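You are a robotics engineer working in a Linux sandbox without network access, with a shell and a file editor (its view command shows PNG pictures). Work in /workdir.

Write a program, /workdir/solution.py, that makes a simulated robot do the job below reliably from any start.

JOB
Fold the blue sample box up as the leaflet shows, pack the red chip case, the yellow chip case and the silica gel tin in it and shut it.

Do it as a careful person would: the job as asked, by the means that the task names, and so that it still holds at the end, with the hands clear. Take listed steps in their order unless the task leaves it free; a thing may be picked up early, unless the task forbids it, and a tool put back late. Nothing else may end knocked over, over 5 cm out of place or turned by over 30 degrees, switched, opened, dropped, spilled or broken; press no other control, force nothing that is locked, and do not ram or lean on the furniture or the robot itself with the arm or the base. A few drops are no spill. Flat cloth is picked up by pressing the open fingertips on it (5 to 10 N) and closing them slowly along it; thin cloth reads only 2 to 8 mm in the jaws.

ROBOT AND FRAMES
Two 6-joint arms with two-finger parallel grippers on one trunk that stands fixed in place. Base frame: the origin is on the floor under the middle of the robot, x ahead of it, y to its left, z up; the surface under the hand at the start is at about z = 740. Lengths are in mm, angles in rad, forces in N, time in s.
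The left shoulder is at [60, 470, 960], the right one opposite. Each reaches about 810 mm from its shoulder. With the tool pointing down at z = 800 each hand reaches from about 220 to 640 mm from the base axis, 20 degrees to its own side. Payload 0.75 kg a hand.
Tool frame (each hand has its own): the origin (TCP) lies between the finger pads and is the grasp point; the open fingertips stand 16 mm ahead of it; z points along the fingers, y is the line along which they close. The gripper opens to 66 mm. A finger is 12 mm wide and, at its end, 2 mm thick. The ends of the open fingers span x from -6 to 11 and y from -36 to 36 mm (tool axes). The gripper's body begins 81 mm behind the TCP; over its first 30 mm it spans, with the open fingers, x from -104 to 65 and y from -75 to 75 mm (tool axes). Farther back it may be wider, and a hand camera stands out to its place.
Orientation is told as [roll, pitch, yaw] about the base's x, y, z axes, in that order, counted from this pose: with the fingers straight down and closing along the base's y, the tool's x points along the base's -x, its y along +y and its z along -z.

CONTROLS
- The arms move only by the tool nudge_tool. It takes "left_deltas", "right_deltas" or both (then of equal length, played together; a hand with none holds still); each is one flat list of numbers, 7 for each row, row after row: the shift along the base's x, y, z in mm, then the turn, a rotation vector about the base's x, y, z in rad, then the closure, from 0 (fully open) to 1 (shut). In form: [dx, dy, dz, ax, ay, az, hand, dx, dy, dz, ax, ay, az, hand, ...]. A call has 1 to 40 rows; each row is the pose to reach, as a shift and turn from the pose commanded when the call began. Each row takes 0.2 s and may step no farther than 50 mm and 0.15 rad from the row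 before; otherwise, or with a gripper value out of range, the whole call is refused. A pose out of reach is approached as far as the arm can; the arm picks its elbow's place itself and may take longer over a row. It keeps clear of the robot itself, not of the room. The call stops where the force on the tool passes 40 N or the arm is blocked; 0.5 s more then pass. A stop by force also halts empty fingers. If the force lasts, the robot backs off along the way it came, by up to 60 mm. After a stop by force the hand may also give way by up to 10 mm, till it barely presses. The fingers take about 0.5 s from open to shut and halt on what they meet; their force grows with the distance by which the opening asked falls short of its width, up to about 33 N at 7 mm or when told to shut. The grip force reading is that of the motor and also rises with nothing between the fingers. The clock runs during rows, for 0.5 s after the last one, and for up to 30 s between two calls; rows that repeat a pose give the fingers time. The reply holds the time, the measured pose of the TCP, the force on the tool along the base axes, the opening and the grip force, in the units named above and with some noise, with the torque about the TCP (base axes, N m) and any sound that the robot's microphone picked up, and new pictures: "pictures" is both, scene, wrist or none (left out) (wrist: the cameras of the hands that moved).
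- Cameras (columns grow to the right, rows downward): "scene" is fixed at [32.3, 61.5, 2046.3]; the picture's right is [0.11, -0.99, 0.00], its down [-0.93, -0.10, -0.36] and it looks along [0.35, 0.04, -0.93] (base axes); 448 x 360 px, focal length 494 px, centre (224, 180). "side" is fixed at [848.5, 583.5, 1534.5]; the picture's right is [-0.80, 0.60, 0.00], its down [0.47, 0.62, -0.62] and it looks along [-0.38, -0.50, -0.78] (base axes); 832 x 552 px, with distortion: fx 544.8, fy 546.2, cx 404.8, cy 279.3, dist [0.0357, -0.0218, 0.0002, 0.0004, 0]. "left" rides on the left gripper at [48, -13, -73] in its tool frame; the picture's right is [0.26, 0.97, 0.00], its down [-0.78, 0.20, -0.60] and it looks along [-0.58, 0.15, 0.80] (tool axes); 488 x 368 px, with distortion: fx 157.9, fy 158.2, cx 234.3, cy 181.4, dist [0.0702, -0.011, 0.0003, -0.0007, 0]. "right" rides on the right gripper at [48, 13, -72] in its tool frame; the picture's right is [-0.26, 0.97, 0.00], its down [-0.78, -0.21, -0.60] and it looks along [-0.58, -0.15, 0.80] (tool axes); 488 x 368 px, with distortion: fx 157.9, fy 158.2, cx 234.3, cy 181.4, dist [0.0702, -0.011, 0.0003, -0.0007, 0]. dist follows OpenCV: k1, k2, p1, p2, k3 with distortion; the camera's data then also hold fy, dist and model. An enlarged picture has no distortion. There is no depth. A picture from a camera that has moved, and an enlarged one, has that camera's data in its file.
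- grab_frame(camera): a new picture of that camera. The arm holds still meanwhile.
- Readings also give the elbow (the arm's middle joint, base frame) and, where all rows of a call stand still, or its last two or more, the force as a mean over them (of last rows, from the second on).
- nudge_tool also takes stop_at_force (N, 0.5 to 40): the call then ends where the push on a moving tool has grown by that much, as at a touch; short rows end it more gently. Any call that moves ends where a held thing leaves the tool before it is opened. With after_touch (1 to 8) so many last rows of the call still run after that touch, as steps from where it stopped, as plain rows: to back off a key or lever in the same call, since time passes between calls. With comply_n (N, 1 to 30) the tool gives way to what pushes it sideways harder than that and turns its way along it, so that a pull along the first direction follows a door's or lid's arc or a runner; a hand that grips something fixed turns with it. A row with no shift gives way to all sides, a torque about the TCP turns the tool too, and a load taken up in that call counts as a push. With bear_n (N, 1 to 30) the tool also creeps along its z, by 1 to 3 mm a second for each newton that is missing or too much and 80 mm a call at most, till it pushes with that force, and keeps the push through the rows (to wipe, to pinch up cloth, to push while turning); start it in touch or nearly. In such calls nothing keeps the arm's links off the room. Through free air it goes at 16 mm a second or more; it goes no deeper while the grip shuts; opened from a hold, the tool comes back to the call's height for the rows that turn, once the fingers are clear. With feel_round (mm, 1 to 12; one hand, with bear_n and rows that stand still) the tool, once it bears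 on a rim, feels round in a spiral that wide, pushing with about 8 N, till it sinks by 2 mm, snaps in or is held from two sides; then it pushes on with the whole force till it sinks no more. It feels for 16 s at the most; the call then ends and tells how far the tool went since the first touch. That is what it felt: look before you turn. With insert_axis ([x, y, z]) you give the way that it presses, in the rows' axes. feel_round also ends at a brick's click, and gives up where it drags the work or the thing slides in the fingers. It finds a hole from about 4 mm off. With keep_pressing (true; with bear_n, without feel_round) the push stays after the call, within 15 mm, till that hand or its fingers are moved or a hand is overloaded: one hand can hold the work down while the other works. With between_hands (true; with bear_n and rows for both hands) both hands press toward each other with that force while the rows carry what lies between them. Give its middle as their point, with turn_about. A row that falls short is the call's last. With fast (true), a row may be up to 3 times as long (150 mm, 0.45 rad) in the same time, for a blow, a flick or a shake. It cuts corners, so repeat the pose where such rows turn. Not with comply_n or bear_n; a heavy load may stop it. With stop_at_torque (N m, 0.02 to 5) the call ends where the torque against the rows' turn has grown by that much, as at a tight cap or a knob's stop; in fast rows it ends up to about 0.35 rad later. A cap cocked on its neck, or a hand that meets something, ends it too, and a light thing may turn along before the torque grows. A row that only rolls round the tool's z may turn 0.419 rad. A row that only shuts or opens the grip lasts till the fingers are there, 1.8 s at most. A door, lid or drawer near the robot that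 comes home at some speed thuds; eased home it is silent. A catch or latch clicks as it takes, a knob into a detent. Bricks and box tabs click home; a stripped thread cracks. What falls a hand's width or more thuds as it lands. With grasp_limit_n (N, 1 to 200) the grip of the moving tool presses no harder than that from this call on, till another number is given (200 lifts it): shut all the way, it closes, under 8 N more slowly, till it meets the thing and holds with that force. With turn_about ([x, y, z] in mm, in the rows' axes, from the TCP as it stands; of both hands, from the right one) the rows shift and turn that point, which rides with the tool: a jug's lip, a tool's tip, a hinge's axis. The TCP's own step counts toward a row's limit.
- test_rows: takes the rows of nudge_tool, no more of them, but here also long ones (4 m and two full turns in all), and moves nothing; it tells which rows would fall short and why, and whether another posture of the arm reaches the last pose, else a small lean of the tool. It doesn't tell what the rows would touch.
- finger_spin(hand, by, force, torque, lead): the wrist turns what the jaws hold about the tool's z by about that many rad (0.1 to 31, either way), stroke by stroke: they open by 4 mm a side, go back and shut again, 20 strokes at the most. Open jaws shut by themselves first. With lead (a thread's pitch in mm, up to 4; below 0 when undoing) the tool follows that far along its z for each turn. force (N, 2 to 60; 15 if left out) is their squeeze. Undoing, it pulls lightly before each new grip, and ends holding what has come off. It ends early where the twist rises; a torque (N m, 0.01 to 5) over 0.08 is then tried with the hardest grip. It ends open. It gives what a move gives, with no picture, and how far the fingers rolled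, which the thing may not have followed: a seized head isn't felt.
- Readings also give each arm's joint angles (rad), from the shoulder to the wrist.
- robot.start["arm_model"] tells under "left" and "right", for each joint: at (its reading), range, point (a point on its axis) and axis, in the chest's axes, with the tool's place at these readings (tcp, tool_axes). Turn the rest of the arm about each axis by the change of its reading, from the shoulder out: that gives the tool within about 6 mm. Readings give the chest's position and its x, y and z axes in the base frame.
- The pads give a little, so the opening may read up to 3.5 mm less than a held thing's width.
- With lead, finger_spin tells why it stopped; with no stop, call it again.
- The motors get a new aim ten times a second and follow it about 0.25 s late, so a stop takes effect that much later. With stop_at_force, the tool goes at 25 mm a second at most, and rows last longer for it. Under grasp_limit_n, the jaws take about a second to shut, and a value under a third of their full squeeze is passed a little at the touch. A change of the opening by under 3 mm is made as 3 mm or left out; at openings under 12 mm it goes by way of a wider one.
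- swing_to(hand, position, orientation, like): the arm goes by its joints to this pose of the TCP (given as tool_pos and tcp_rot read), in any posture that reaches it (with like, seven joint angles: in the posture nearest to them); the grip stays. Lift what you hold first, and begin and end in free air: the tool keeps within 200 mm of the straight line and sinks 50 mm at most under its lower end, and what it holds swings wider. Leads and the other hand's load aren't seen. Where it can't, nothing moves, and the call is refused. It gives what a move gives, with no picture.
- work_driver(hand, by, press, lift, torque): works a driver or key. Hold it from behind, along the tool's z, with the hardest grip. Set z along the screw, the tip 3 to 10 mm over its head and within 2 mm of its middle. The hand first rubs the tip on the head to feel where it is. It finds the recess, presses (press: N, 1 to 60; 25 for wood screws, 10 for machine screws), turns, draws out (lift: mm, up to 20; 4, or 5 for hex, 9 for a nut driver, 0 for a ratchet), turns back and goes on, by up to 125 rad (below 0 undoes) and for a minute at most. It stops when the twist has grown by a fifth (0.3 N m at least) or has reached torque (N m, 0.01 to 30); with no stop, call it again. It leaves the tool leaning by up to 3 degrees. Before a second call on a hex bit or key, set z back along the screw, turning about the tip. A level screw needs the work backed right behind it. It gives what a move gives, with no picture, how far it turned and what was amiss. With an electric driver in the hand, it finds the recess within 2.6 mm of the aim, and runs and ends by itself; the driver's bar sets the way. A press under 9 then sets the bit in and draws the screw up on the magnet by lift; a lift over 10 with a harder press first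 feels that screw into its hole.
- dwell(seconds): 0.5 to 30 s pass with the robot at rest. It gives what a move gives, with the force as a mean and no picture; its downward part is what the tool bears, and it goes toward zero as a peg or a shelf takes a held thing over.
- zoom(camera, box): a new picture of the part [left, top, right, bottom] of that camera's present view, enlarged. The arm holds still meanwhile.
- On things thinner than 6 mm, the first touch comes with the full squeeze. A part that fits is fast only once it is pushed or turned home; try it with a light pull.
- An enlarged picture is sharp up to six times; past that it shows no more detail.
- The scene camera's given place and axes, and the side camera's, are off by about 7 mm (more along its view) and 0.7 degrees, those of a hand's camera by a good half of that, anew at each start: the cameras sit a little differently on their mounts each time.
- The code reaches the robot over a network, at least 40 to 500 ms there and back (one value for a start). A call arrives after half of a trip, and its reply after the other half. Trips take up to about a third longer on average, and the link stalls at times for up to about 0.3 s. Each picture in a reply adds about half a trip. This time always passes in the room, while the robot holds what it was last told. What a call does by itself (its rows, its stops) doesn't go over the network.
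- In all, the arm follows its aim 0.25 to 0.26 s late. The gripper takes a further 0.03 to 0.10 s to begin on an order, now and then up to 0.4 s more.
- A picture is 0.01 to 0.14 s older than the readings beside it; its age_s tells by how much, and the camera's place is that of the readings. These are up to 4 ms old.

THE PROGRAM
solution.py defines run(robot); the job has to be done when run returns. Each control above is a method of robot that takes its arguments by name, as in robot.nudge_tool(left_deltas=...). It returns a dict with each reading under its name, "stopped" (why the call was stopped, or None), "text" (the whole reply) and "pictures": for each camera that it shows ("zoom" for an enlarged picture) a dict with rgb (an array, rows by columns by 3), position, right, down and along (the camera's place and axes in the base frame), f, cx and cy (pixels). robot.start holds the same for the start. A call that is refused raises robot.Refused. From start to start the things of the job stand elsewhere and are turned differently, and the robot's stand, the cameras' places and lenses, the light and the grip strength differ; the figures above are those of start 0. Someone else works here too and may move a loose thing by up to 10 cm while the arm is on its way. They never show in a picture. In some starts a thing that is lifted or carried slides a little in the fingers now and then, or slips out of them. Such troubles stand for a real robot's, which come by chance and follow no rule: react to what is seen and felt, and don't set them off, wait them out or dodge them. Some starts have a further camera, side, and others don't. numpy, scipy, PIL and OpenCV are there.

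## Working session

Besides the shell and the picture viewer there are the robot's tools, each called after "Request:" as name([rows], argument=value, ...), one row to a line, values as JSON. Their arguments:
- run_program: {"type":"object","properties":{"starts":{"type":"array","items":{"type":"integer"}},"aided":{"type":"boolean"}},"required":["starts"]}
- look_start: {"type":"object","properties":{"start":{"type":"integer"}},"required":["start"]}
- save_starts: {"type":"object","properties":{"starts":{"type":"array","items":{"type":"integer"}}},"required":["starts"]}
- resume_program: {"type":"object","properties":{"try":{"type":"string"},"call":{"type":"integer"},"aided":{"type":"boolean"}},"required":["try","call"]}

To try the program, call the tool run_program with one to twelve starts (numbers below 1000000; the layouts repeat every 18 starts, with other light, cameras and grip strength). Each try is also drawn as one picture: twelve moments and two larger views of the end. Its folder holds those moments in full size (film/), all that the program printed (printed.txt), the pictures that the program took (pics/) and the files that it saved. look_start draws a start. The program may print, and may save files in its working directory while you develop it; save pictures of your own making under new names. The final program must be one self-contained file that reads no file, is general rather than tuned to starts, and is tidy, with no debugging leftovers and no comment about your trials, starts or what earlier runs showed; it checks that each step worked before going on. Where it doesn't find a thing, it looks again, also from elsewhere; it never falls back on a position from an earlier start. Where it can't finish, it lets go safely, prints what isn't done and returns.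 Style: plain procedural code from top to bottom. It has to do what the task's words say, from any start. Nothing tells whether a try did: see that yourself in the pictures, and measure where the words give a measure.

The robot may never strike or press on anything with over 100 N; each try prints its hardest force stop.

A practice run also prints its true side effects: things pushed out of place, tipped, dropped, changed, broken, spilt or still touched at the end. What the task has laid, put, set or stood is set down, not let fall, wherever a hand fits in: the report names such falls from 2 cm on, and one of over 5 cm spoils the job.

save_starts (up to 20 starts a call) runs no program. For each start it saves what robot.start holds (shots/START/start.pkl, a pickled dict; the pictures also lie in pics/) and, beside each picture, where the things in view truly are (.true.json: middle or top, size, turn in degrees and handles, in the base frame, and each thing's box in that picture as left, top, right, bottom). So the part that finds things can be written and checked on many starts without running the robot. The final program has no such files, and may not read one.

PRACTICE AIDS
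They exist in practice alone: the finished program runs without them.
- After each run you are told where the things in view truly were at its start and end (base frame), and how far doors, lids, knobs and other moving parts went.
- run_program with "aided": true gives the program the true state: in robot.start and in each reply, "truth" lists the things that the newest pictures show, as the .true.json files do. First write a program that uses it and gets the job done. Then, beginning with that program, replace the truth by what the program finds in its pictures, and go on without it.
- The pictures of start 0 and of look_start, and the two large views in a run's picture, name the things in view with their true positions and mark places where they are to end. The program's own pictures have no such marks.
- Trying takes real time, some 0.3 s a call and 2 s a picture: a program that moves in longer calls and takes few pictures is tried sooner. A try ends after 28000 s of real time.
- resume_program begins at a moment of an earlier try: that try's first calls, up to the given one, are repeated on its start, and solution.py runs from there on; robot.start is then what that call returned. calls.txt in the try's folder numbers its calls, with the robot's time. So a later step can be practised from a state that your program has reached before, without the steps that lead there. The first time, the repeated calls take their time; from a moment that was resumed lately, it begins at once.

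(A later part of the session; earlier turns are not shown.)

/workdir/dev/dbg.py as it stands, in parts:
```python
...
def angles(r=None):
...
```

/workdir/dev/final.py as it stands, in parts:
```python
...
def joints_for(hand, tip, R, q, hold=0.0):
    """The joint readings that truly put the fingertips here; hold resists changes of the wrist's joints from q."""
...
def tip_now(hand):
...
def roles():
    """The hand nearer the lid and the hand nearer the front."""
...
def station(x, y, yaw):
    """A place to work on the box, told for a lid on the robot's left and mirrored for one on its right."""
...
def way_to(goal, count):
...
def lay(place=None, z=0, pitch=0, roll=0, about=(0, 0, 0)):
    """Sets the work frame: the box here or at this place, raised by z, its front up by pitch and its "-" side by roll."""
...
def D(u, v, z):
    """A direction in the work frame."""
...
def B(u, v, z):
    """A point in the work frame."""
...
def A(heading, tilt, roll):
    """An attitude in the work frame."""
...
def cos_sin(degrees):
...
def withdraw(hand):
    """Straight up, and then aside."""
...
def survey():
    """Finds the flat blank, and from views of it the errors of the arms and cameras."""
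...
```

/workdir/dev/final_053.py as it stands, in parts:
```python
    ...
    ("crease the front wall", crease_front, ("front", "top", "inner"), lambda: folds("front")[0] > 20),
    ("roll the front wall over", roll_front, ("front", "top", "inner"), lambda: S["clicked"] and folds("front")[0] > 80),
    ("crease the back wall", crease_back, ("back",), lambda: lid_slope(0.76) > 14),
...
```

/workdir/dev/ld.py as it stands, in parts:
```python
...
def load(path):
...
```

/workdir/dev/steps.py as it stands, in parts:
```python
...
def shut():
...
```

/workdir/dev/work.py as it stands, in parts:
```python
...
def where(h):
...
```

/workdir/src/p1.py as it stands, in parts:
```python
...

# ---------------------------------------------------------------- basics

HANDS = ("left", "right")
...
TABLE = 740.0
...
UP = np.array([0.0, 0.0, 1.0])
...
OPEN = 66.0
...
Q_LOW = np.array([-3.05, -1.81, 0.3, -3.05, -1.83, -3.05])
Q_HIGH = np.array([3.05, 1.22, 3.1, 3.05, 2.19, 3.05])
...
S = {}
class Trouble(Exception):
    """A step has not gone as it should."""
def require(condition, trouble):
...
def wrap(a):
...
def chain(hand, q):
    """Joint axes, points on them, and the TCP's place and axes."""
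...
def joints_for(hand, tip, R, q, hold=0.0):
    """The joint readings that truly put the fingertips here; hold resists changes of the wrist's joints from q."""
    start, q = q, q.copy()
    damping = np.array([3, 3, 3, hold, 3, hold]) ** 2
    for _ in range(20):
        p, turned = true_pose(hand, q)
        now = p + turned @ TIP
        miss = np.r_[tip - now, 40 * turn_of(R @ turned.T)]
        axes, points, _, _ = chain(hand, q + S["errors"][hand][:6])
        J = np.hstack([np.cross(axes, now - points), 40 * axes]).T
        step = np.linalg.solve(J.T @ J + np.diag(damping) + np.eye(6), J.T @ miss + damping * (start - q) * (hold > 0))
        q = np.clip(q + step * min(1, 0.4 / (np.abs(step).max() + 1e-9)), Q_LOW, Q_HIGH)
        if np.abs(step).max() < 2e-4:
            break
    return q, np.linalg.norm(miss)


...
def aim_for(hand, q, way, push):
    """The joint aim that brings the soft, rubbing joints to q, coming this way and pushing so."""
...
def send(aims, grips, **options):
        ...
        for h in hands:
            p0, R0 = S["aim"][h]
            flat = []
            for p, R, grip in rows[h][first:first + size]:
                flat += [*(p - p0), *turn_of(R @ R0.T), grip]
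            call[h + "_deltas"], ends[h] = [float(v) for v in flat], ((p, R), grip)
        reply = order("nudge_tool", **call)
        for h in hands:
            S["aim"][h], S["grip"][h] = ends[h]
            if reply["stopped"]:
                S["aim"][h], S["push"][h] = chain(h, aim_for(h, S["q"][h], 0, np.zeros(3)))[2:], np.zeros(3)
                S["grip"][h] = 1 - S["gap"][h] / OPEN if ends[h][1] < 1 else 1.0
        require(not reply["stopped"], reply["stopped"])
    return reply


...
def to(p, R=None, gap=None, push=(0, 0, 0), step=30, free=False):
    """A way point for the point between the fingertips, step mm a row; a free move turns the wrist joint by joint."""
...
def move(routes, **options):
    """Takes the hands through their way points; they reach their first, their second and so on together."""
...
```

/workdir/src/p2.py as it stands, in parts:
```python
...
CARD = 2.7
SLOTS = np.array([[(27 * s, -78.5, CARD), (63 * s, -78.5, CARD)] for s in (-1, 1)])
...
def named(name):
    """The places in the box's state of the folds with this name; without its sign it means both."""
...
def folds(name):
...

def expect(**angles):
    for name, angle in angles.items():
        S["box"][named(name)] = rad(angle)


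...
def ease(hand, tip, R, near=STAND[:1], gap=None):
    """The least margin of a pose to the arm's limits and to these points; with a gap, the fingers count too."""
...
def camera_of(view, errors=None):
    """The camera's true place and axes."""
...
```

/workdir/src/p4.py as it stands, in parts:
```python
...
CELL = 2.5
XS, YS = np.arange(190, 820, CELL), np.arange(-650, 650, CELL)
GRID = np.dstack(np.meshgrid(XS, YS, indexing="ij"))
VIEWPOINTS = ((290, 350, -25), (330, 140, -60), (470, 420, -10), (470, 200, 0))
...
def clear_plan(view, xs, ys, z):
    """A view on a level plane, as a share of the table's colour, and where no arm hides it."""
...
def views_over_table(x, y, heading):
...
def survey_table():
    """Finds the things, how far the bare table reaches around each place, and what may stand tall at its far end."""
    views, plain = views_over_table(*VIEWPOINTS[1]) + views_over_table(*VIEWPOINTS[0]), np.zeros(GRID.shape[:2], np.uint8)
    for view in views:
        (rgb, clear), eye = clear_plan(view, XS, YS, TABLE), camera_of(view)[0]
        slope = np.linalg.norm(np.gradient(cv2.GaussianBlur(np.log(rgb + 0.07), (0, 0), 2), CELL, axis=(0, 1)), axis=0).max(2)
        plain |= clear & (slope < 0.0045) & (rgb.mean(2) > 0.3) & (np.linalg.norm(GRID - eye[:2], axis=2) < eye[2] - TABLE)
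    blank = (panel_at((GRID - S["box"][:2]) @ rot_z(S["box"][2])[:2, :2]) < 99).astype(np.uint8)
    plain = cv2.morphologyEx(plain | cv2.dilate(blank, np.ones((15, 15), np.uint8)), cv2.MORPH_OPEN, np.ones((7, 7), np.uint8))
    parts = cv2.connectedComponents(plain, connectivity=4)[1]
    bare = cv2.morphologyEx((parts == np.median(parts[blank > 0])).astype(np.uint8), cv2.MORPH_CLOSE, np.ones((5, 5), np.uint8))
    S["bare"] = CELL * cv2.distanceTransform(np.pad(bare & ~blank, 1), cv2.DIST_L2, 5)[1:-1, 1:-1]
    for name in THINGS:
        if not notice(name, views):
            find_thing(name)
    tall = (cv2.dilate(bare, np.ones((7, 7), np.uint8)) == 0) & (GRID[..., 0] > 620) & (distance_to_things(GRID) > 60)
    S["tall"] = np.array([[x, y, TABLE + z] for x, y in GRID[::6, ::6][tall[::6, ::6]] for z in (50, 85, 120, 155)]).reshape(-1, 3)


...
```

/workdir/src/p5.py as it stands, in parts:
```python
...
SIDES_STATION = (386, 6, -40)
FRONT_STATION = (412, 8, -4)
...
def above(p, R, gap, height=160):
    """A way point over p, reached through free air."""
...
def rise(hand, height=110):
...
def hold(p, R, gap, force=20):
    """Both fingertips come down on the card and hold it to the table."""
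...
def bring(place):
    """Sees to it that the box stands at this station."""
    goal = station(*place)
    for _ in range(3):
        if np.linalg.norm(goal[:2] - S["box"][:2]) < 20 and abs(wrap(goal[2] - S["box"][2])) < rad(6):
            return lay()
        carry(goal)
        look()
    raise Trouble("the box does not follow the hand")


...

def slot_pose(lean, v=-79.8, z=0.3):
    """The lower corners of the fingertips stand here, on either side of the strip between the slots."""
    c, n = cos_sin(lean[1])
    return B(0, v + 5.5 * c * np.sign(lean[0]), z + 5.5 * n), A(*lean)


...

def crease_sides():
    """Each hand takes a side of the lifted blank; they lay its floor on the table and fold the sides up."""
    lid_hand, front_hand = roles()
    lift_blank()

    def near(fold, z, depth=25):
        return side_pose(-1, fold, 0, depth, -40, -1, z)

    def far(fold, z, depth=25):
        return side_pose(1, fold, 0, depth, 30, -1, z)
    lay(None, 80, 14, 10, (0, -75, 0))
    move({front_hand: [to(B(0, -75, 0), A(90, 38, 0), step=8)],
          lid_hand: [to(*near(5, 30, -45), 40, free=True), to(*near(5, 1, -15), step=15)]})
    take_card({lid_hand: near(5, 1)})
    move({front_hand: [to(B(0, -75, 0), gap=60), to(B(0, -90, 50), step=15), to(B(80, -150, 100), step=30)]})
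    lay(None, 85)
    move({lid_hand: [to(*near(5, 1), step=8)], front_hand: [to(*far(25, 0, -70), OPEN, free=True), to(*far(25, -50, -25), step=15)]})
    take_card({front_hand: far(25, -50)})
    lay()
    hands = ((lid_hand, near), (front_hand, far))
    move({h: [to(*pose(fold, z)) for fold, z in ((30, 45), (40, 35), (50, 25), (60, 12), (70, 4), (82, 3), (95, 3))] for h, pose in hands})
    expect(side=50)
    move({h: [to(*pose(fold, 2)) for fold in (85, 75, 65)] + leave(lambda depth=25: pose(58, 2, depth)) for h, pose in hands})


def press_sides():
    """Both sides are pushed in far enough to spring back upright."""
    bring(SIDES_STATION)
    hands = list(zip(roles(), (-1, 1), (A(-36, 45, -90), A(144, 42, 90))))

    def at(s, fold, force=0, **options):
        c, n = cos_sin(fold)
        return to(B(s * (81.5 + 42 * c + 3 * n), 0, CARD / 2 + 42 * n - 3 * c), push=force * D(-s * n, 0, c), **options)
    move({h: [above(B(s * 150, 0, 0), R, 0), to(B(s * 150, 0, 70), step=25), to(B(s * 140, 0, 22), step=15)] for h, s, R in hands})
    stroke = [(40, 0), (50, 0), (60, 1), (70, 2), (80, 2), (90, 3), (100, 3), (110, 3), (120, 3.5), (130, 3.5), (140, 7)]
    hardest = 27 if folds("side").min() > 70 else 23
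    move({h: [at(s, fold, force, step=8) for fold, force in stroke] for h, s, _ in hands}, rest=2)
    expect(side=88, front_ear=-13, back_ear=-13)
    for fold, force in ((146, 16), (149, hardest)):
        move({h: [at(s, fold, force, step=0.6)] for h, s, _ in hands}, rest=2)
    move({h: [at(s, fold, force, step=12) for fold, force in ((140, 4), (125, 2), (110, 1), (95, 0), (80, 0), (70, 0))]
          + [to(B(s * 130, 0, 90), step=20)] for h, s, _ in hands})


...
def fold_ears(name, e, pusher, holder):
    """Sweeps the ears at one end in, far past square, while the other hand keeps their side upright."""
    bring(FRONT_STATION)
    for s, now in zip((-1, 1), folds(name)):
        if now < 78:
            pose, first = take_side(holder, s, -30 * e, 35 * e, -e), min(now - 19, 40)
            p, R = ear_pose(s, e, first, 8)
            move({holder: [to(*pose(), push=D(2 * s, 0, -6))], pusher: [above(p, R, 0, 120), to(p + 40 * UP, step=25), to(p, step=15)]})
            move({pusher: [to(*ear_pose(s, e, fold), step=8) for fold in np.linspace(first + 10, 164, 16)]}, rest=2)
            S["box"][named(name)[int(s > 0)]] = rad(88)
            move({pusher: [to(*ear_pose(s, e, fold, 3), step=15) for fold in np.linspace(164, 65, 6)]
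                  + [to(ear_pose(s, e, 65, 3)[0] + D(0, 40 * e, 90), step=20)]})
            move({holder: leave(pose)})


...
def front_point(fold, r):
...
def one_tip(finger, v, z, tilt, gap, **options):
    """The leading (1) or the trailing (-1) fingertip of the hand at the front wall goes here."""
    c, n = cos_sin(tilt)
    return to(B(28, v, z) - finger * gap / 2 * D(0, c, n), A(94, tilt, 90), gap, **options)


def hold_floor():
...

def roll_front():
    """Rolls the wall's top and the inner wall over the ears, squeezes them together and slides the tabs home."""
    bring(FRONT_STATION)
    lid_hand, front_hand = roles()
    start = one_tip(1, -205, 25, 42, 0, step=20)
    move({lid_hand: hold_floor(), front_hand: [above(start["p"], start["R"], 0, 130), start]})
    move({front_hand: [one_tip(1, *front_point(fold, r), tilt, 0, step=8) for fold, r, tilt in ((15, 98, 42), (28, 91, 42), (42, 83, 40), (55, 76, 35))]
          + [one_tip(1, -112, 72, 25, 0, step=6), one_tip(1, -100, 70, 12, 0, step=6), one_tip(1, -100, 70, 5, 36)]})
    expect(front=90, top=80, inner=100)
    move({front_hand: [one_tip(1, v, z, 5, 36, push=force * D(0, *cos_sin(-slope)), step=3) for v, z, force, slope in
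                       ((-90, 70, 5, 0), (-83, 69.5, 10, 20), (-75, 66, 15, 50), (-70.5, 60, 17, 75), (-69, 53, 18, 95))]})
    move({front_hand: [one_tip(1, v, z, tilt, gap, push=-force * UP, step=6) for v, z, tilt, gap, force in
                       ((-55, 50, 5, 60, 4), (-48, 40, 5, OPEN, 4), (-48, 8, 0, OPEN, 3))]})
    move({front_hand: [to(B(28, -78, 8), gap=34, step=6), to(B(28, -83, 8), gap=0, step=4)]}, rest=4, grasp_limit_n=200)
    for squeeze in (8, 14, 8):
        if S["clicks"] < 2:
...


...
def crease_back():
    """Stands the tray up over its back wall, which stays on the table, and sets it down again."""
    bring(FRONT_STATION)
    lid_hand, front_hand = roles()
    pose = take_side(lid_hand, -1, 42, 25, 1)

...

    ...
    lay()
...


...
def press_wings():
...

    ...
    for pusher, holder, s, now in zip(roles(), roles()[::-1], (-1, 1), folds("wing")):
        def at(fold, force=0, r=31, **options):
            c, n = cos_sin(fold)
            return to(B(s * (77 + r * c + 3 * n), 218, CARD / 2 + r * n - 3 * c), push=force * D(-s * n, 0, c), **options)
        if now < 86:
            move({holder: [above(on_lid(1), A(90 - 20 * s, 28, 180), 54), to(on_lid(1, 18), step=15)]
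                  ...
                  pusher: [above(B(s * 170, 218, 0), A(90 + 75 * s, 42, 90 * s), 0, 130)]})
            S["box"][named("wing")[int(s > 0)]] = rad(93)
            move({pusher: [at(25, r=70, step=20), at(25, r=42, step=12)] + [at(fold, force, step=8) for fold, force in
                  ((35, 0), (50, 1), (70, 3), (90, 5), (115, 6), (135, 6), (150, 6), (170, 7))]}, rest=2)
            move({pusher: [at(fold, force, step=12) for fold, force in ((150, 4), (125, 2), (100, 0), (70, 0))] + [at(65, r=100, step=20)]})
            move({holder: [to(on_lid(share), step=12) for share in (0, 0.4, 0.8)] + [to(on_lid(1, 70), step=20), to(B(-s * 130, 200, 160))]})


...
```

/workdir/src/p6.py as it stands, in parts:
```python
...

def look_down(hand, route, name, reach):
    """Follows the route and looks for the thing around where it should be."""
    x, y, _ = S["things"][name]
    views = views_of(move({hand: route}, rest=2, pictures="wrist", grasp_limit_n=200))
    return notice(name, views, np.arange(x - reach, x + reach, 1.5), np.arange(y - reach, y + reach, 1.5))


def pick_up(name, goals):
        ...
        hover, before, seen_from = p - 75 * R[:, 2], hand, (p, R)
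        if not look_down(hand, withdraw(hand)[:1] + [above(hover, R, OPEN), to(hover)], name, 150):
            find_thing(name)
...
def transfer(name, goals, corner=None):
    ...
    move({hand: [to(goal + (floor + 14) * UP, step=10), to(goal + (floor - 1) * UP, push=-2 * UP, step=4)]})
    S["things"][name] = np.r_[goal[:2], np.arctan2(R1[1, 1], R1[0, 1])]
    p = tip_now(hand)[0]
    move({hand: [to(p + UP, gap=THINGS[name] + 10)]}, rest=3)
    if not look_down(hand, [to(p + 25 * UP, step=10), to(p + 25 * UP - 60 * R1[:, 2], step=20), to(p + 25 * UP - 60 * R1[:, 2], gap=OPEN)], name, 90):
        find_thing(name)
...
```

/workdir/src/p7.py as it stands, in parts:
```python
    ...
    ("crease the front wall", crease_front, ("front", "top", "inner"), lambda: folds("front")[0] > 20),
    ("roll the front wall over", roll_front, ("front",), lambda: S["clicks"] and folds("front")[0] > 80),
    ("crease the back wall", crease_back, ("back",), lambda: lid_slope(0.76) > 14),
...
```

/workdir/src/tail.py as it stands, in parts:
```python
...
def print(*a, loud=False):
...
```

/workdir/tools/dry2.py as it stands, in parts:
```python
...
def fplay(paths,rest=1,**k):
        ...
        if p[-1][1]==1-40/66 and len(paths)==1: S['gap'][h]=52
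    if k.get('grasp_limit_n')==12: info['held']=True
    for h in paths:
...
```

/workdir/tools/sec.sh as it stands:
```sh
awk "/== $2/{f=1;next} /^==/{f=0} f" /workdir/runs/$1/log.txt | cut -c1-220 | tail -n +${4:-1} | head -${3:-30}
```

```bash
cd /workdir && python3 - <<'E'
def sub(f,*pairs):
    p=open(f).read()
    for a,b in pairs:
        assert a in p,(f,a)
        p=p.replace(a,b)
    open(f,'w').write(p)
def cut(f,a,b,new):
    p=open(f).read(); i=p.index(a); j=p.index(b,i); open(f,'w').write(p[:i]+new+p[j:])
sub('src/p1.py',('''        step = np.linalg.solve(J.T @ J + np.diag(damping) + np.eye(6), J.T @ miss + damping * (start - q) * (hold > 0))
''','''        J *= np.where(J.T @ miss > 0, q < Q_HIGH, q > Q_LOW)
        step = np.linalg.solve(J.T @ J + np.diag(damping) + np.eye(6), J.T @ miss + damping * (start - q) * (hold > 0))
'''),('''            S["aim"][h], S["grip"][h] = ends[h]
            if reply["stopped"]:
                S["aim"][h], S["push"][h] = chain(h, aim_for(h, S["q"][h], 0, np.zeros(3)))[2:], np.zeros(3)
                S["grip"][h] = 1 - S["gap"][h] / OPEN if ends[h][1] < 1 else 1.0
        require(not reply["stopped"], reply["stopped"])
''','''            S["aim"][h], S["grip"][h] = ends[h]
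        if reply["stopped"]:
            for h in HANDS:
                S["aim"][h], S["push"][h] = chain(h, aim_for(h, S["q"][h], 0, np.zeros(3)))[2:], np.zeros(3)
            raise Trouble(reply["stopped"])
'''))
sub('src/p2.py',('''def expect(**angles):
    for name, angle in angles.items():
        S["box"][named(name)] = rad(angle)''','''def expect(s=0, **angles):
    """Notes how the folds should stand now: on both sides, or on side s alone."""
    for name, angle in angles.items():
        S["box"][named(name + ("", "+", "-")[s])] = rad(angle)'''))
cut('src/p4.py','    views, plain = views_over_table','    blank = ','''    views = views_over_table(*VIEWPOINTS[1]) + views_over_table(*VIEWPOINTS[0])
    seen, edged = np.zeros((2, *GRID.shape[:2]), bool)
    for view in views:
        (rgb, clear), eye = clear_plan(view, XS, YS, TABLE), camera_of(view)[0]
        slope = np.linalg.norm(np.gradient(cv2.GaussianBlur(np.log(rgb + 0.07), (0, 0), 2), CELL, axis=(0, 1)), axis=0).max(2)
        clear = cv2.erode(clear.astype(np.uint8), np.ones((11, 11), np.uint8)) > 0
        clear &= np.linalg.norm(GRID - eye[:2], axis=2) < 1.2 * (eye[2] - TABLE)
        seen |= clear
        edged |= clear & (slope > 0.0045)
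''')
sub('src/p4.py',('cv2.morphologyEx(plain | cv2.dilate(blank','cv2.morphologyEx((seen & ~edged) | cv2.dilate(blank'),
 ('''    tall = (cv2.dilate(bare, np.ones((7, 7), np.uint8)) == 0) & (GRID''','''    tall = seen & (cv2.dilate(bare, np.ones((7, 7), np.uint8)) == 0) & (GRID'''))
cut('src/p5.py','def slot_pose(','def crease_sides():','''def slot_pose(heading, tilt, ahead=-1.3, z=0.3):
    """The lower corners of the fingertips stand on either side of the strip between the slots, so far ahead of their middle."""
    c, n = cos_sin(tilt)
    return B(0, SLOTS[0, 0, 1] + np.sign(heading) * (ahead + 5.5 * c), z + 5.5 * n), A(heading, tilt, 0)


def slot_lean(hand, heading):
    return max(((heading, tilt) for tilt in (30, 25, 20)), key=lambda lean: min(ease(hand, *slot_pose(*lean)), 6))


def pinch(hand, lean, holder, spots):
    """While the holder keeps the blank still at one of these spots, the fingertips slide into the slots and shut."""
    holds = [(B(*spot, 4), A(swerve - lean[0], tilt, roll))
             for spot, swerve, tilt, roll in product(spots, (0, -25, 25, -50, 50), (35, 20, 50), (180, 0))]
    move({holder: hold(*max(holds, key=lambda pose: min(ease(holder, *pose), 20)), 30)})
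    p, backward = slot_pose(*lean)[0], D(0, -np.sign(lean[0]), 0)
    for pull in (7, 12, 3):
        move({hand: hold(*slot_pose(*lean, 4.5, 2.3), OPEN, 10) + [to(p + 1.5 * backward + UP, push=pull * backward - 10 * UP, step=1)]})
        move({hand: [to(p, push=-12 * UP, step=1), to(p, gap=40, push=-12 * UP)]}, rest=4, grasp_limit_n=14)
        if 48 < S["gap"][hand] < 57:
            return move({holder: rise(holder) + withdraw(holder)[1:]})
        move({hand: rise(hand)})
    raise Trouble("the fingertips missed the slots")


def fetch_blank():
    """The hand nearer the lid takes a blank that the other cannot pinch to the middle of the table."""
    lid_hand, front_hand = roles()
    lean = slot_lean(lid_hand, -90)
    pinch(lid_hand, lean, front_hand, ((0, -170), (105, -115), (-105, -115)))
    route = [to(*slot_pose(*lean), step=4)]
    for place in way_to(station(*FRONT_STATION), 4):
        lay(place, 8)
        route.append(to(*slot_pose(*lean), step=9))
    move({lid_hand: route})
    S["box"][:3] = station(*FRONT_STATION)
    lay()
    p = slot_pose(*lean, z=1.5)[0]
    move({lid_hand: [to(p, step=4), to(p, gap=62), to(p + 50 * UP, step=10)]})
    survey()


def lift_blank():
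    """Picks the flat blank up by the strip between its slots, and carries it to the station for the sides."""
    lid_hand, front_hand = roles()
    if ease(front_hand, *slot_pose(*slot_lean(front_hand, 90))) < 4:
        fetch_blank()
    lean = slot_lean(front_hand, 90)
    pinch(front_hand, lean, lid_hand, ((0, 110), (0, 250)))
    move({front_hand: [to(*slot_pose(*lean), step=4), to(*slot_pose(*lean, z=23), step=8)]})
    S["box"][:3] = station(*SIDES_STATION)
    lay()
    move({front_hand: [to(B(0, -75, 30), A(90, 27, 0), step=9)]})
    require(S["gap"][front_hand] > 48, "the blank slipped out of the fingers")


''')
cut('src/p5.py','def press_sides():','# -------','''def bearing(crease, s, fold, r, force=0, **options):
    """The shut fingertips bear on a side or a wing that is folded so far, r from this point of its crease."""
    c, n = cos_sin(fold)
    return to(B(s * (crease[0] + r * c + 3 * n), crease[1], CARD / 2 + r * n - 3 * c), push=force * D(-s * n, 0, c), **options)


def press_sides():
    """One hand holds the floor down while the other pushes a side in far enough to spring back upright."""
    bring(SIDES_STATION)
    for pusher, holder, s, now in zip(roles(), roles()[::-1], (-1, 1), folds("side")):
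        at = partial(bearing, (81.5, 0), s)
        if now < 85:
            move({holder: hold(B(-26 * s, 0, 4), A(10 - 90 * s, 28, 180), 36, 25),
                  pusher: [above(B(s * 150, 0, 0), A(54 + 90 * s, 44, 90 * s), 0), to(B(s * 150, 0, 70), step=25), to(B(s * 140, 0, 22), step=15)]})
            move({pusher: [at(fold, 42, np.interp(fold, (50, 90, 130, 140), (0, 3, 4, 7)), step=8) for fold in range(40, 141, 10)]}, rest=2)
            expect(s, side=88, front_ear=-13, back_ear=-13)
            for fold, force in ((146, 16), (149, 27 if now > 70 else 23)):
                move({pusher: [at(fold, 42, force, step=0.6)]}, rest=2)
            move({pusher: [at(fold, 42, force, step=12) for fold, force in ((140, 4), (125, 2), (110, 1), (95, 0), (80, 0), (70, 0))]
                  + [to(B(s * 130, 0, 130), step=25)]})
            move({holder: rise(holder, 130), pusher: withdraw(pusher)})


''')
sub('src/p5.py',('''S["box"][named(name)[int(s > 0)]] = rad(88)''','''expect(s, **{name: 88})'''),
('''S["box"][named("wing")[int(s > 0)]] = rad(93)''','''expect(s, wing=93)'''),
('''        def at(fold, force=0, r=31, **options):
            c, n = cos_sin(fold)
            return to(B(s * (77 + r * c + 3 * n), 218, CARD / 2 + r * n - 3 * c), push=force * D(-s * n, 0, c), **options)
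''','''        at = partial(bearing, (77, 218), s)
'''),('[at(25, r=70, step=20), at(25, r=42, step=12)] + [at(fold, force, step=8)','[at(25, 70, step=20), at(25, 42, step=12)] + [at(fold, 31, force, step=8)'),
('[at(fold, force, step=12) for fold, force in ((150, 4), (125, 2), (100, 0), (70, 0))] + [at(65, r=100, step=20)]','[at(fold, 31, force, step=12) for fold, force in ((150, 4), (125, 2), (100, 0), (70, 0))] + [at(65, 100, step=20)]'),
('return to(B(28, v, z) - finger','return to(B(34, v, z) - finger'))
cut('src/p5.py','def roll_front():','# -------','''def crease_top(hand):
    """Raises the front wall, and bends what stands above the ears over them."""
    start = one_tip(1, -205, 25, 42, 0, step=20)
    move({hand: [above(start["p"], start["R"], 0, 130), start]})
    move({hand: [one_tip(1, *front_point(fold, r), tilt, 0, step=8) for fold, r, tilt in ((15, 98, 42), (28, 91, 42), (42, 83, 40), (55, 76, 35))]
          + [one_tip(1, -112, 72, 25, 0, step=6), one_tip(1, -100, 70, 12, 0, step=6), one_tip(1, -100, 70, 5, 36)]})
    move({hand: [one_tip(1, v, z, 5, 36, push=force * D(0, *cos_sin(-slope)), step=3) for v, z, force, slope in
                 ((-90, 70, 5, 0), (-83, 69.5, 10, 20), (-75, 66, 15, 50), (-70.5, 60, 17, 75), (-69, 53, 18, 95))]})
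    move({hand: [one_tip(1, v, z, 5, 56, push=-4 * UP, step=6) for v, z in ((-55, 50), (-48, 40))]})


def raise_rolled_wall(hand):
    """One finger raises a front wall that has sprung open again, and the other comes down on its inner wall."""
    start = one_tip(-1, -165, 16, 55, OPEN, step=20)
    move({hand: [above(start["p"], start["R"], OPEN, 130), start]})
    move({hand: [one_tip(-1, *front_point(fold, 38), 55, OPEN, step=7) for fold in (28, 45, 60, 75, 86)]
          + [one_tip(-1, -89.5, 36, tilt, gap, step=7) for tilt, gap in ((40, OPEN), (25, 60), (12, 52))]})


def curl(slope, r):
    """The leading fingertip bears on the inner wall, which stands slope degrees off the front wall, r from its crease."""
    c, n = cos_sin(slope)
    v = -80 + r * n + 1.4 * c
    return one_tip(1, v, 51.5 - r * c + 1.4 * n, 0, v + 92, push=-3 * D(0, c, n), step=5)


def roll_front():
    """Rolls the wall's top and the inner wall over the ears, squeezes them together and slides the tabs home."""
    bring(FRONT_STATION)
    lid_hand, front_hand = roles()
    move({lid_hand: hold_floor()})
    (crease_top if folds("top")[0] + folds("inner")[0] < 60 else raise_rolled_wall)(front_hand)
    expect(front=90, top=80, inner=100)
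    move({front_hand: [curl(slope, r) for slope, r in ((60, 39), (46, 43), (34, 45.5), (22, 46.5))]})
    for squeeze in (8, 14, 8):
        if S["clicks"] < 2:
            move({front_hand: [to(B(34, -83, 8), gap=0, step=3)]}, rest=4, grasp_limit_n=200)
            require(S["gap"][front_hand] < 12, "the inner wall does not go in")
            move({front_hand: [to(B(34, -83, 10), gap=16), to(B(34, -83, 20), step=5)]})
            move({front_hand: [to(B(34, -83, 20), gap=0)]}, rest=5, grasp_limit_n=squeeze)
            move({front_hand: [to(B(34, -83, 18), push=-10 * UP, step=2), to(B(34, -83, 12), push=-(10 + 0.8 * squeeze) * UP, step=1)]}, rest=2)
    move({front_hand: [to(B(34, -83, 16), gap=36), to(B(34, -83, 110), step=15)]})
    move({lid_hand: rise(lid_hand)})


''')
sub('src/p5.py',('''    """Stands the tray up over its back wall, which stays on the table, and sets it down again."""
''','''    """Stands the tray up over its back wall, which stays on the table, and sets it down again."""
    expect(top=80, inner=100)
'''))
sub('src/p7.py',('''roll_front, ("front",), lambda''','''roll_front, ("front", "top", "inner"), lambda'''))
sub('src/p6.py',('''def look_down(hand, route, name, reach):
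    """Follows the route and looks for the thing around where it should be."""
    x, y, _ = S["things"][name]
''','''def look_down(hand, route, name, place, reach):
    """Follows the route and looks for the thing around this place."""
    x, y = place[:2]
'''),('to(hover)], name, 150)','to(hover)], name, p, 150)'),('''    S["things"][name] = np.r_[goal[:2], np.arctan2(R1[1, 1], R1[0, 1])]
''',''),('gap=OPEN)], name, 90)','gap=OPEN)], name, goal, 90)'))
sub('tools/dry2.py',("if k.get('grasp_limit_n')==12:","if k.get('grasp_limit_n')==200 and k.get('pictures') is None and rest==4: S['gap'][h]=8\n    if k.get('grasp_limit_n')==12:"))
E
python3 tools/build.py final && time python3 tools/dry2.py 0,3,11,4,8 "sides,roll" 2>&1
```

```text
start 0 [434.0, 20.0, 741.0] -3.0
crease the sides 0
stand the sides up 309
roll the front wall over 1457
start 3 [362.0, 31.0, 741.0] -146.0
crease the sides 2828
stand the sides up 3122
roll the front wall over 4270
start 11 [468.0, 283.0, 741.0] 22.0
crease the sides 5640
   LIMIT [1093, 1080, 1063, 1048] right [ 28. -15.  52.   9.  31. -78.] [ 52.  66. 123.  58.  66. -49.]
   LIMIT [1093, 1080, 1063, 1054] right [ 23. -20.  52.   6.  31. -78.] [ 52.  66. 126.  58.  69. -49.]
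stand the sides up 6129
roll the front wall over 7277
start 4 [391.0, -35.0, 741.0] 144.0
crease the sides 8648
stand the sides up 8955
roll the front wall over 10103
start 8 [388.0, 50.0, 741.0] -169.0
crease the sides 11473
   SINGULAR [1093, 1086] left 7.0
   SINGULAR [1101] left 8.0
stand the sides up 11776
roll the front wall over 12924
real	0m40.464s
user	0m40.256s
sys	0m0.102s
```

```bash
cd /workdir && python3 - <<'E'
p=open('src/p1.py').read()
p=p.replace('''np.zeros(3)))[2:], np.zeros(3)
            raise Trouble''','''np.zeros(3)))[2:], np.zeros(3)
                if h in hands and S["grip"][h] < 1:
                    S["grip"][h] = max(1 - S["gap"][h] / OPEN, 0)
            raise Trouble''')
open('src/p1.py','w').write(p)
E
python3 tools/build.py verbose=all tries=3 resume=054_start8/cp_roll_front.pkl
```

```text
(no output)
```

Request:
resume_program(try="054_start8", call=174, aided=true)

```text
start 8: the program ran to its end; ended at 556 s after 44 calls; force stops 0; side effects: none; picture: runs/055_start8/film.png
truly, at the start (base frame, mm): blue sample box middle [388.0, 50.0, 741.0], turned -169.0 degrees; red chip case middle [358.0, -366.0, 749.0], turned -45.0 degrees; blue sample box inside top [388.0, 48.0, 743.0], turned -169.0 degrees; yellow chip case middle [642.0, -388.0, 749.0], turned -27.0 degrees; silica gel tin middle [479.0, 288.0, 748.0], turned 52.0 degrees; blue sample box right side middle [283.0, 30.0, 741.0], turned to -0.0 degrees (shut 90.0, open 0.0); blue sample box right front ear middle [262.0, 140.0, 741.0], turned to -0.0 degrees (shut 90.0, open 0.0); blue sample box right lid wing middle [335.0, -187.0, 741.0], turned to 0.0 degrees (shut 90.0, open 0.0); blue sample box front wall middle [367.0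, 160.0, 741.0], turned to -0.0 degrees (shut 90.0, open 0.0); blue sample box wall top middle [362.0, 189.0, 741.0], turned to -0.0 degrees (shut 90.0, open 0.0); blue sample box right back ear middle [304.0, -80.0, 741.0], turned to 0.0 degrees (shut 90.0, open 0.0); blue sample box inner wall middle [356.0, 217.0, 741.0], turned to -0.0 degrees (shut 90.0, open 0.0); blue sample box lid middle [429.0, -165.0, 741.0], turned to 0.0 degrees (shut 90.0, open 0.0); blue sample box back wall middle [409.0, -60.0, 741.0], turned to -0.0 degrees (shut 90.0, open 0.0); blue sample box lid flap middle [448.0, -266.0, 741.0], turned to 0.0 degrees (shut 90.0, open 0.0); blue sample box left side middle [493.0, 70.0, 741.0], turned to -0.0 degrees (shut 90.0, open 0.0)
truly, at the end (base frame, mm): blue sample box middle [430.0, 4.0, 741.0], turned -176.0 degrees; red chip case middle [407.0, -418.0, 749.0], turned -82.0 degrees; blue sample box inside top [430.0, 2.0, 743.0], turned -176.0 degrees; yellow chip case middle [642.0, -388.0, 749.0], turned -27.0 degrees; silica gel tin middle [479.0, 287.0, 748.0], turned 52.0 degrees; blue sample box right side middle [349.0, -1.0, 767.0], turned to 91.5 degrees (shut 90.0, open 0.0); blue sample box right back ear middle [383.0, -83.0, 766.0], turned to 87.6 degrees (shut 90.0, open 0.0); blue sample box back wall middle [436.0, -105.0, 754.0], turned to 30.0 degrees (shut 90.0, open 0.0); blue sample box right front ear middle [373.0, 84.0, 766.0], turned to 89.6 degrees (shut 90.0, open 0.0); blue sample box wall top middle [424.0, 87.0, 793.0], turned to 80.3 degrees (shut 90.0, open 0.0); blue sample box left front ear middle [476.0, 91.0, 767.0], turned to 89.6 degrees (shut 90.0, open 0.0); blue sample box inner wall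 middle [425.0, 84.0, 768.0], turned to 98.8 degrees (shut 90.0, open 0.0); blue sample box left back ear middle [487.0, -77.0, 767.0], turned to 87.9 degrees (shut 90.0, open 0.0); blue sample box front wall middle [424.0, 91.0, 767.0], turned to 89.5 degrees (shut 90.0, open 0.0); blue sample box right lid wing middle [346.0, -206.0, 809.0], turned to 0.9 degrees (shut 90.0, open 0.0); blue sample box left side middle [511.0, 9.0, 767.0], turned to 90.5 degrees (shut 90.0, open 0.0)
truly, parts that move: blue sample box right side turns from 90 (shut) to 0 (open) degrees: -0 at the start, -8.8 to 152.8 on the way, 91.5 at the end; blue sample box right front ear turns from 90 (shut) to 0 (open) degrees: -0 at the start, -44.3 to 155.8 on the way, 89.6 at the end; blue sample box right lid wing turns from 90 (shut) to 0 (open) degrees: 0 at the start, 0 to 0.9 on the way, 0.9 at the end; blue sample box front wall turns from 90 (shut) to 0 (open) degrees: -0 at the start, -0 to 91 on the way, 89.5 at the end; blue sample box wall top turns from 90 (shut) to 0 (open) degrees: -0 at the start, -0 to 98.1 on the way, 80.3 at the end; blue sample box right back ear turns from 90 (shut) to 0 (open) degrees: 0 at the start, -44.7 to 154.5 on the way, 87.6 at the end; blue sample box inner wall turns from 90 (shut) to 0 (open) degrees: -0 at the start, -0 to 109.6 on the way, 98.8 at the end; blue sample box lid turns from 90 (shut) to 0 (open) degrees: 0 at the start, -0.1 to 4.2 on the way, -0.1 at the end
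GAVE UP a place is out of the right hand's reach
```

```bash
cd /workdir && cat runs/055_start8/log.txt | cut -c1-200
```

```text
== roll_front call 174
  c177 t466 | r [-22,23,9] e[2,-1,5] F[-5,6,22] g36.5 | (427,1,-177) 
  c179 t472 | l [33,-205,24] e[-1,0,-1] F[-2,0,0] g0.0 | (427,1,-176) 
  c181 t478 | l [37,-118,68] e[3,-1,-1] F[3,3,1] g36.1 | (427,1,-176) fr+86 top+6 in+5 fe- 89
  c183 t483 | l [32,-88,52] e[-2,-1,0] F[-1,1,19] g36.1 | (428,1,-176) fr+91 top+87 in+9 s- 90 fe- 102 fe+ 102
  c185 t487 | l [41,-77,45] e[7,-1,7] F[0,-1,6] g55.5 | (428,1,-177) in+15 s- 91 s+ 91
  c187 t491 | l [36,-76,13] e[2,0,4] F[2,5,2] g31.0 | (428,1,-177) top+98 in+59 fe- 90 fe+ 90
  c189 t494 | l [37,-83,14] e[3,0,6] F[-3,-5,5] g8.7 | (428,1,-177) top+70 in+110
  c191 t496 | l [34,-83,19] e[0,0,-1] F[0,0,0] g15.8 | (428,1,-177) 
  c193 t499 | l [34,-83,20] e[0,0,0] F[4,5,2] g9.0 | (428,1,-177) 
     heard click, click
  c195 t503 | l [33,-83,6] e[-1,0,-6] F[3,3,6] g8.9 | (428,1,-177) top+80 in+100
  c197 t507 | l [35,-82,110] e[1,1,0] F[-2,-2,-2] g35.8 | (428,1,-177) in+99
  c199 t512 | r [-22,23,107] e[-1,0,-3] F[-2,2,0] g36.6 | (428,1,-177) 
 look11 t519 (428,1,-177) fr+90 top+80 in+99 s- 91 fe- 90 be- 84 s+ 90 fe+ 90 be+ 89 | err -4.3,-1.6,-0.2 top:-99 in:+12 fe-:-6  cpu3
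== crease_back call 202
  c204 t527 | r [-79,42,83] e[0,0,-4] F[3,-4,-2] g39.5 | (428,1,-177) 
  c206 t531 | r [-79,39,32] e[1,-1,1] F[4,-8,5] g2.0 | (431,1,-177) 
  c208 t536 | r [-80,52,46] e[1,-1,2] F[-1,3,1] g1.9 | l [-11,-110,8] e[-1,0,-2] F[-1,0,-1] g0.0 | (431,-4,-177) tilt19 back+19
  c210 t539 | l [-8,-66,36] e[2,-2,-1] F[-2,-1,0] g0.0 | (432,-5,-178) tilt19 
  c212 t544 | r [-76,112,50] e[6,1,5] F[-1,3,13] g1.9 | l [-8,86,153] e[2,-2,0] F[1,-1,1] g0.0 | (440,-84,-179) tilt91 back+91 be- 93
  c214 t548 | r [-75,74,58] e[6,-1,8] F[-1,1,6] g2.0 | l [-10,-70,127] e[0,-1,1] F[3,3,-1] g0.0 | (438,-28,-179) tilt51 back+51 be- 88
  c216 t550 | l [61,-171,132] e[1,-1,2] F[-3,-2,0] g0.0 | (437,-27,-179) tilt51 
  c218 t555 | r [-81,41,90] e[0,-1,-4] F[4,-7,0] g36.1 | (430,4,-176) back+30
GAVE UP a place is out of the right hand's reach
```

```bash
cd /workdir && cat > /tmp/dbg.py <<'E'
import sys; sys.path.insert(0,'/workdir/dev')
from ld import *
d,views=load('/workdir/runs/055_start8/look_12_crease_back.pkl')
h='right'; p,R=tip_now(h); q=S['q'][h]
for z in range(0,101,10):
    q,miss=joints_for(h,p+z*UP,R,q,8.0); print(np.degrees(q),miss)
E
python3 /tmp/dbg.py
```

```text
[ 59.9  64.8  26.9 -12.3 111.6 -33.4] 0.0
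[ 59.8  64.5  25.6 -12.5 113.1 -33.8] 0.04917931678449412
[ 59.8  64.4  23.8 -12.6 114.9 -34.3] 0.07694938405481459
[ 59.8  64.6  21.4 -12.8 116.9 -34.8] 0.11648728286501515
[ 59.8  65.1  18.5 -13.1 119.1 -35.5] 0.1992852587258241
[ 59.8  64.7  18.3 -13.3 120.4 -35.9] 12.874569408059607
[ 59.9  63.5  18.2 -13.5 120.9 -36.2] 27.3008059657365
[ 59.9  62.4  18.1 -13.6 121.5 -36.5] 40.89728500756198
[ 59.8  61.7  18.  -14.  121.9 -33.6] 60.25478979323139
[ 59.9  60.6  17.9 -14.1 122.3 -34.6] 72.17686525246698
[ 59.9  59.5  17.9 -14.1 122.6 -36. ] 88.99474703333122
```

```bash
cd /workdir && cat > tools/ed.py <<'E'
def sub(f,*pairs):
    f='/workdir/'+f; p=open(f).read()
    for a,b in pairs:
        assert a in p,(f,a)
        p=p.replace(a,b)
    open(f,'w').write(p)
def cut(f,a,b,new):
    f='/workdir/'+f; p=open(f).read(); i=p.index(a); j=p.index(b,i) if b else len(p); open(f,'w').write(p[:i]+new+p[j:])
E
PYTHONPATH=tools python3 - <<'E'
from ed import *
sub('src/p1.py',('''        J *= np.where(J.T @ miss > 0, q < Q_HIGH, q > Q_LOW)
        step = np.linalg.solve(J.T @ J + np.diag(damping) + np.eye(6), J.T @ miss + damping * (start - q) * (hold > 0))
''','''        for _ in range(2):
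            step = np.linalg.solve(J.T @ J + np.diag(damping) + np.eye(6), J.T @ miss + damping * (start - q) * (hold > 0))
            J = J * np.where(step > 0, q < Q_HIGH, q > Q_LOW)
'''))
sub('src/p5.py',('S["box"][:2]) < 20 and abs(wrap(goal[2] - S["box"][2])) < rad(6)','S["box"][:2]) < 14 and abs(wrap(goal[2] - S["box"][2])) < rad(5)'))
E
python3 tools/build.py final; python3 /tmp/dbg.py
```

```text
[ 59.9  64.8  26.9 -12.3 111.6 -33.4] 0.0
[ 59.8  64.5  25.6 -12.5 113.1 -33.8] 0.04917931678449412
[ 59.8  64.4  23.8 -12.6 114.9 -34.3] 0.07694938405481459
[ 59.8  64.6  21.4 -12.8 116.9 -34.8] 0.11648728286501515
[ 59.8  65.1  18.5 -13.1 119.1 -35.5] 0.1992852587258241
[ 59.8  64.7  18.3 -13.3 120.4 -35.9] 12.874569408059607
[ 59.9  63.5  18.2 -13.5 120.9 -36.2] 27.3008059657365
[ 59.8  62.9  18.1 -13.9 121.4 -32.5] 46.482382911088195
[ 59.8  61.7  18.  -14.  121.8 -33.3] 56.20636844120725
[ 59.9  60.6  17.9 -14.1 122.2 -34.6] 71.68778568630823
[ 59.9  59.5  17.9 -14.1 122.5 -36. ] 88.82448595428744
```

```bash
cd /workdir && PYTHONPATH=tools python3 - <<'E'
from ed import *
cut('src/p1.py','        for _ in range(2):\n            step = np.linalg','        q = np.clip(q + step * min','''        H, g = J.T @ J + np.diag(damping) + np.eye(6), J.T @ miss + damping * (start - q) * (hold > 0)
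        wanted = q + np.linalg.solve(H, g)
        wall = 1e9 * ((wanted < Q_LOW) | (wanted > Q_HIGH))
        step = np.linalg.solve(H + np.diag(wall), g + wall * (np.clip(wanted, Q_LOW, Q_HIGH) - q))
''')
E
python3 tools/build.py final; python3 /tmp/dbg.py
```

```text
[ 59.9  64.8  26.9 -12.3 111.6 -33.4] 0.0
[ 59.8  64.5  25.6 -12.5 113.1 -33.8] 0.04917931678449412
[ 59.8  64.4  23.8 -12.6 114.9 -34.3] 0.07694938405481459
[ 59.8  64.6  21.4 -12.8 116.9 -34.8] 0.11648728286501515
[ 59.8  65.1  18.5 -13.1 119.1 -35.5] 0.1992852587258241
[ 59.8  64.8  17.2 -13.3 120.3 -35.9] 0.49021192714676615
[ 59.8  63.7  17.2 -13.4 120.8 -36.1] 0.9057502301786233
[ 59.9  63.1  17.2 -13.9 125.5 -31.1] 16.83035566884515
[ 59.9  62.1  17.2 -14.  125.5 -31.5] 15.669676639581235
[ 59.9  61.   17.2 -14.1 125.5 -32.1] 14.688156232480226
[ 61.2  59.3  17.2 -16.4 125.5 -34. ] 20.60357356514449
```

```bash
cd /workdir && PYTHONPATH=tools python3 - <<'E'
from ed import *
cut('src/p1.py','        wall = 1e9 * ((wanted','        q = np.clip(q + step * min','''        allowed = np.clip(wanted, Q_LOW, Q_HIGH)
        wall = 1e9 * np.eye(6)[np.abs(wanted - allowed).argmax()] * (wanted != allowed)
        step = np.linalg.solve(H + np.diag(wall), g + wall * (allowed - q))
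''')
E
python3 tools/build.py final; python3 /tmp/dbg.py;  python3 tools/build.py verbose=all tries=3 resume=054_start3/cp_press_sides.pkl
```

```text
[ 59.9  64.8  26.9 -12.3 111.6 -33.4] 0.0
[ 59.8  64.5  25.6 -12.5 113.1 -33.8] 0.04917931678449412
[ 59.8  64.4  23.8 -12.6 114.9 -34.3] 0.07694938405481459
[ 59.8  64.6  21.4 -12.8 116.9 -34.8] 0.11648728286501515
[ 59.8  65.1  18.5 -13.1 119.1 -35.5] 0.1992852587258241
[ 59.8  64.8  17.2 -13.3 120.3 -35.9] 0.49021192714676615
[ 59.8  63.7  17.2 -13.4 120.8 -36.1] 0.9057502301786233
[ 59.8  62.7  17.2 -13.6 121.1 -36.4] 1.3613834939454583
[ 59.9  61.6  17.2 -13.7 121.5 -36.6] 1.8568035427869816
[ 59.9  60.6  17.2 -13.8 121.7 -36.8] 2.392101365830855
[ 59.9  59.5  17.2 -14.  122.  -37.1] 2.9672898484585737
```

Request:
resume_program(try="054_start3", call=103, aided=true)

```text
start 3: the program ran to its end; ended at 1032 s after 335 calls; force stops 0; side effects: none; picture: runs/056_start3/film.png
truly, at the start (base frame, mm): blue sample box middle [362.0, 31.0, 741.0], turned -146.0 degrees; red chip case middle [647.0, -314.0, 749.0], turned -55.0 degrees; blue sample box inside top [363.0, 29.0, 743.0], turned -146.0 degrees; yellow chip case middle [472.0, -381.0, 749.0], turned 63.0 degrees; silica gel tin middle [459.0, 306.0, 748.0], turned -4.0 degrees; blue sample box right lid wing middle [406.0, -208.0, 741.0], turned to 0.0 degrees (shut 90.0, open 0.0); blue sample box front wall middle [299.0, 124.0, 741.0], turned to -0.0 degrees (shut 90.0, open 0.0); blue sample box wall top middle [283.0, 148.0, 741.0], turned to -0.0 degrees (shut 90.0, open 0.0); blue sample box right back ear middle [336.0, -122.0, 741.0], turned to 0.0 degrees (shut 90.0, open 0.0); blue sample box inner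 wall middle [267.0, 171.0, 741.0], turned to -0.0 degrees (shut 90.0, open 0.0); blue sample box left front ear middle [387.0, 184.0, 741.0], turned to -0.0 degrees (shut 90.0, open 0.0); blue sample box lid middle [485.0, -151.0, 741.0], turned to 0.0 degrees (shut 90.0, open 0.0); blue sample box left side middle [450.0, 91.0, 741.0], turned to -0.0 degrees (shut 90.0, open 0.0); blue sample box back wall middle [425.0, -62.0, 741.0], turned to -0.0 degrees (shut 90.0, open 0.0); blue sample box right front ear middle [210.0, 64.0, 741.0], turned to -0.0 degrees (shut 90.0, open 0.0); blue sample box lid flap middle [542.0, -236.0, 741.0], turned to 0.0 degrees (shut 90.0, open 0.0)
truly, at the end (base frame, mm): blue sample box middle [390.0, 21.0, 741.0], turned -166.0 degrees; red chip case middle [427.0, 52.0, 752.0], turned -74.0 degrees; blue sample box inside top [391.0, 19.0, 743.0], turned -166.0 degrees; yellow chip case middle [374.0, 32.0, 752.0], turned 101.0 degrees; silica gel tin middle [406.0, -20.0, 751.0], turned -65.0 degrees; blue sample box wall top middle [369.0, 102.0, 793.0], turned to 80.5 degrees (shut 90.0, open 0.0); blue sample box front wall middle [369.0, 105.0, 767.0], turned to 89.5 degrees (shut 90.0, open 0.0); blue sample box right front ear middle [319.0, 88.0, 767.0], turned to 89.6 degrees (shut 90.0, open 0.0); blue sample box inner wall middle [370.0, 98.0, 768.0], turned to 98.6 degrees (shut 90.0, open 0.0); blue sample box lid flap middle [372.0, 93.0, 765.0], turned to 85.2 degrees (shut 90.0, open 0.0); blue sample box left front ear middle [420.0, 114.0, 766.0], turned to 89.6 degrees (shut 90.0, open 0.0); blue sample box right back ear middle [360.0, -73.0, 767.0], turned to 89.5 degrees (shut 90.0, open 0.0); blue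 sample box back wall middle [412.0, -64.0, 767.0], turned to 87.7 degrees (shut 90.0, open 0.0); blue sample box lid middle [392.0, 14.0, 789.0], turned to 94.6 degrees (shut 90.0, open 0.0); blue sample box right side middle [311.0, 0.0, 767.0], turned to 89.7 degrees (shut 90.0, open 0.0); blue sample box right lid wing middle [317.0, -3.0, 769.0], turned to 90.5 degrees (shut 90.0, open 0.0)
truly, parts that move: blue sample box right lid wing turns from 90 (shut) to 0 (open) degrees: 0 at the start, 0 to 171.2 on the way, 90.5 at the end; blue sample box front wall turns from 90 (shut) to 0 (open) degrees: -0 at the start, -0.3 to 90.5 on the way, 89.5 at the end; blue sample box wall top turns from 90 (shut) to 0 (open) degrees: -0 at the start, -0 to 97.5 on the way, 80.5 at the end; blue sample box right back ear turns from 90 (shut) to 0 (open) degrees: 0 at the start, -45.4 to 158.1 on the way, 89.5 at the end; blue sample box inner wall turns from 90 (shut) to 0 (open) degrees: -0 at the start, -0 to 109.5 on the way, 98.6 at the end; blue sample box left front ear turns from 90 (shut) to 0 (open) degrees: -0 at the start, -61.2 to 158.2 on the way, 89.6 at the end; blue sample box lid turns from 90 (shut) to 0 (open) degrees: 0 at the start, -2.3 to 94.7 on the way, 94.6 at the end; blue sample box left side turns from 90 (shut) to 0 (open) degrees: -0 at the start, -0 to 156.4 on the way, 91.3 at the end
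Trying to pack the yellow chip case: the yellow chip case is not between the pads. Looking again.
Trying to pack the silica gel tin: stopped in row 7 (left hand): the held thing left the tool; the commanded pose is now the measured one. Looking again.
DONE
```

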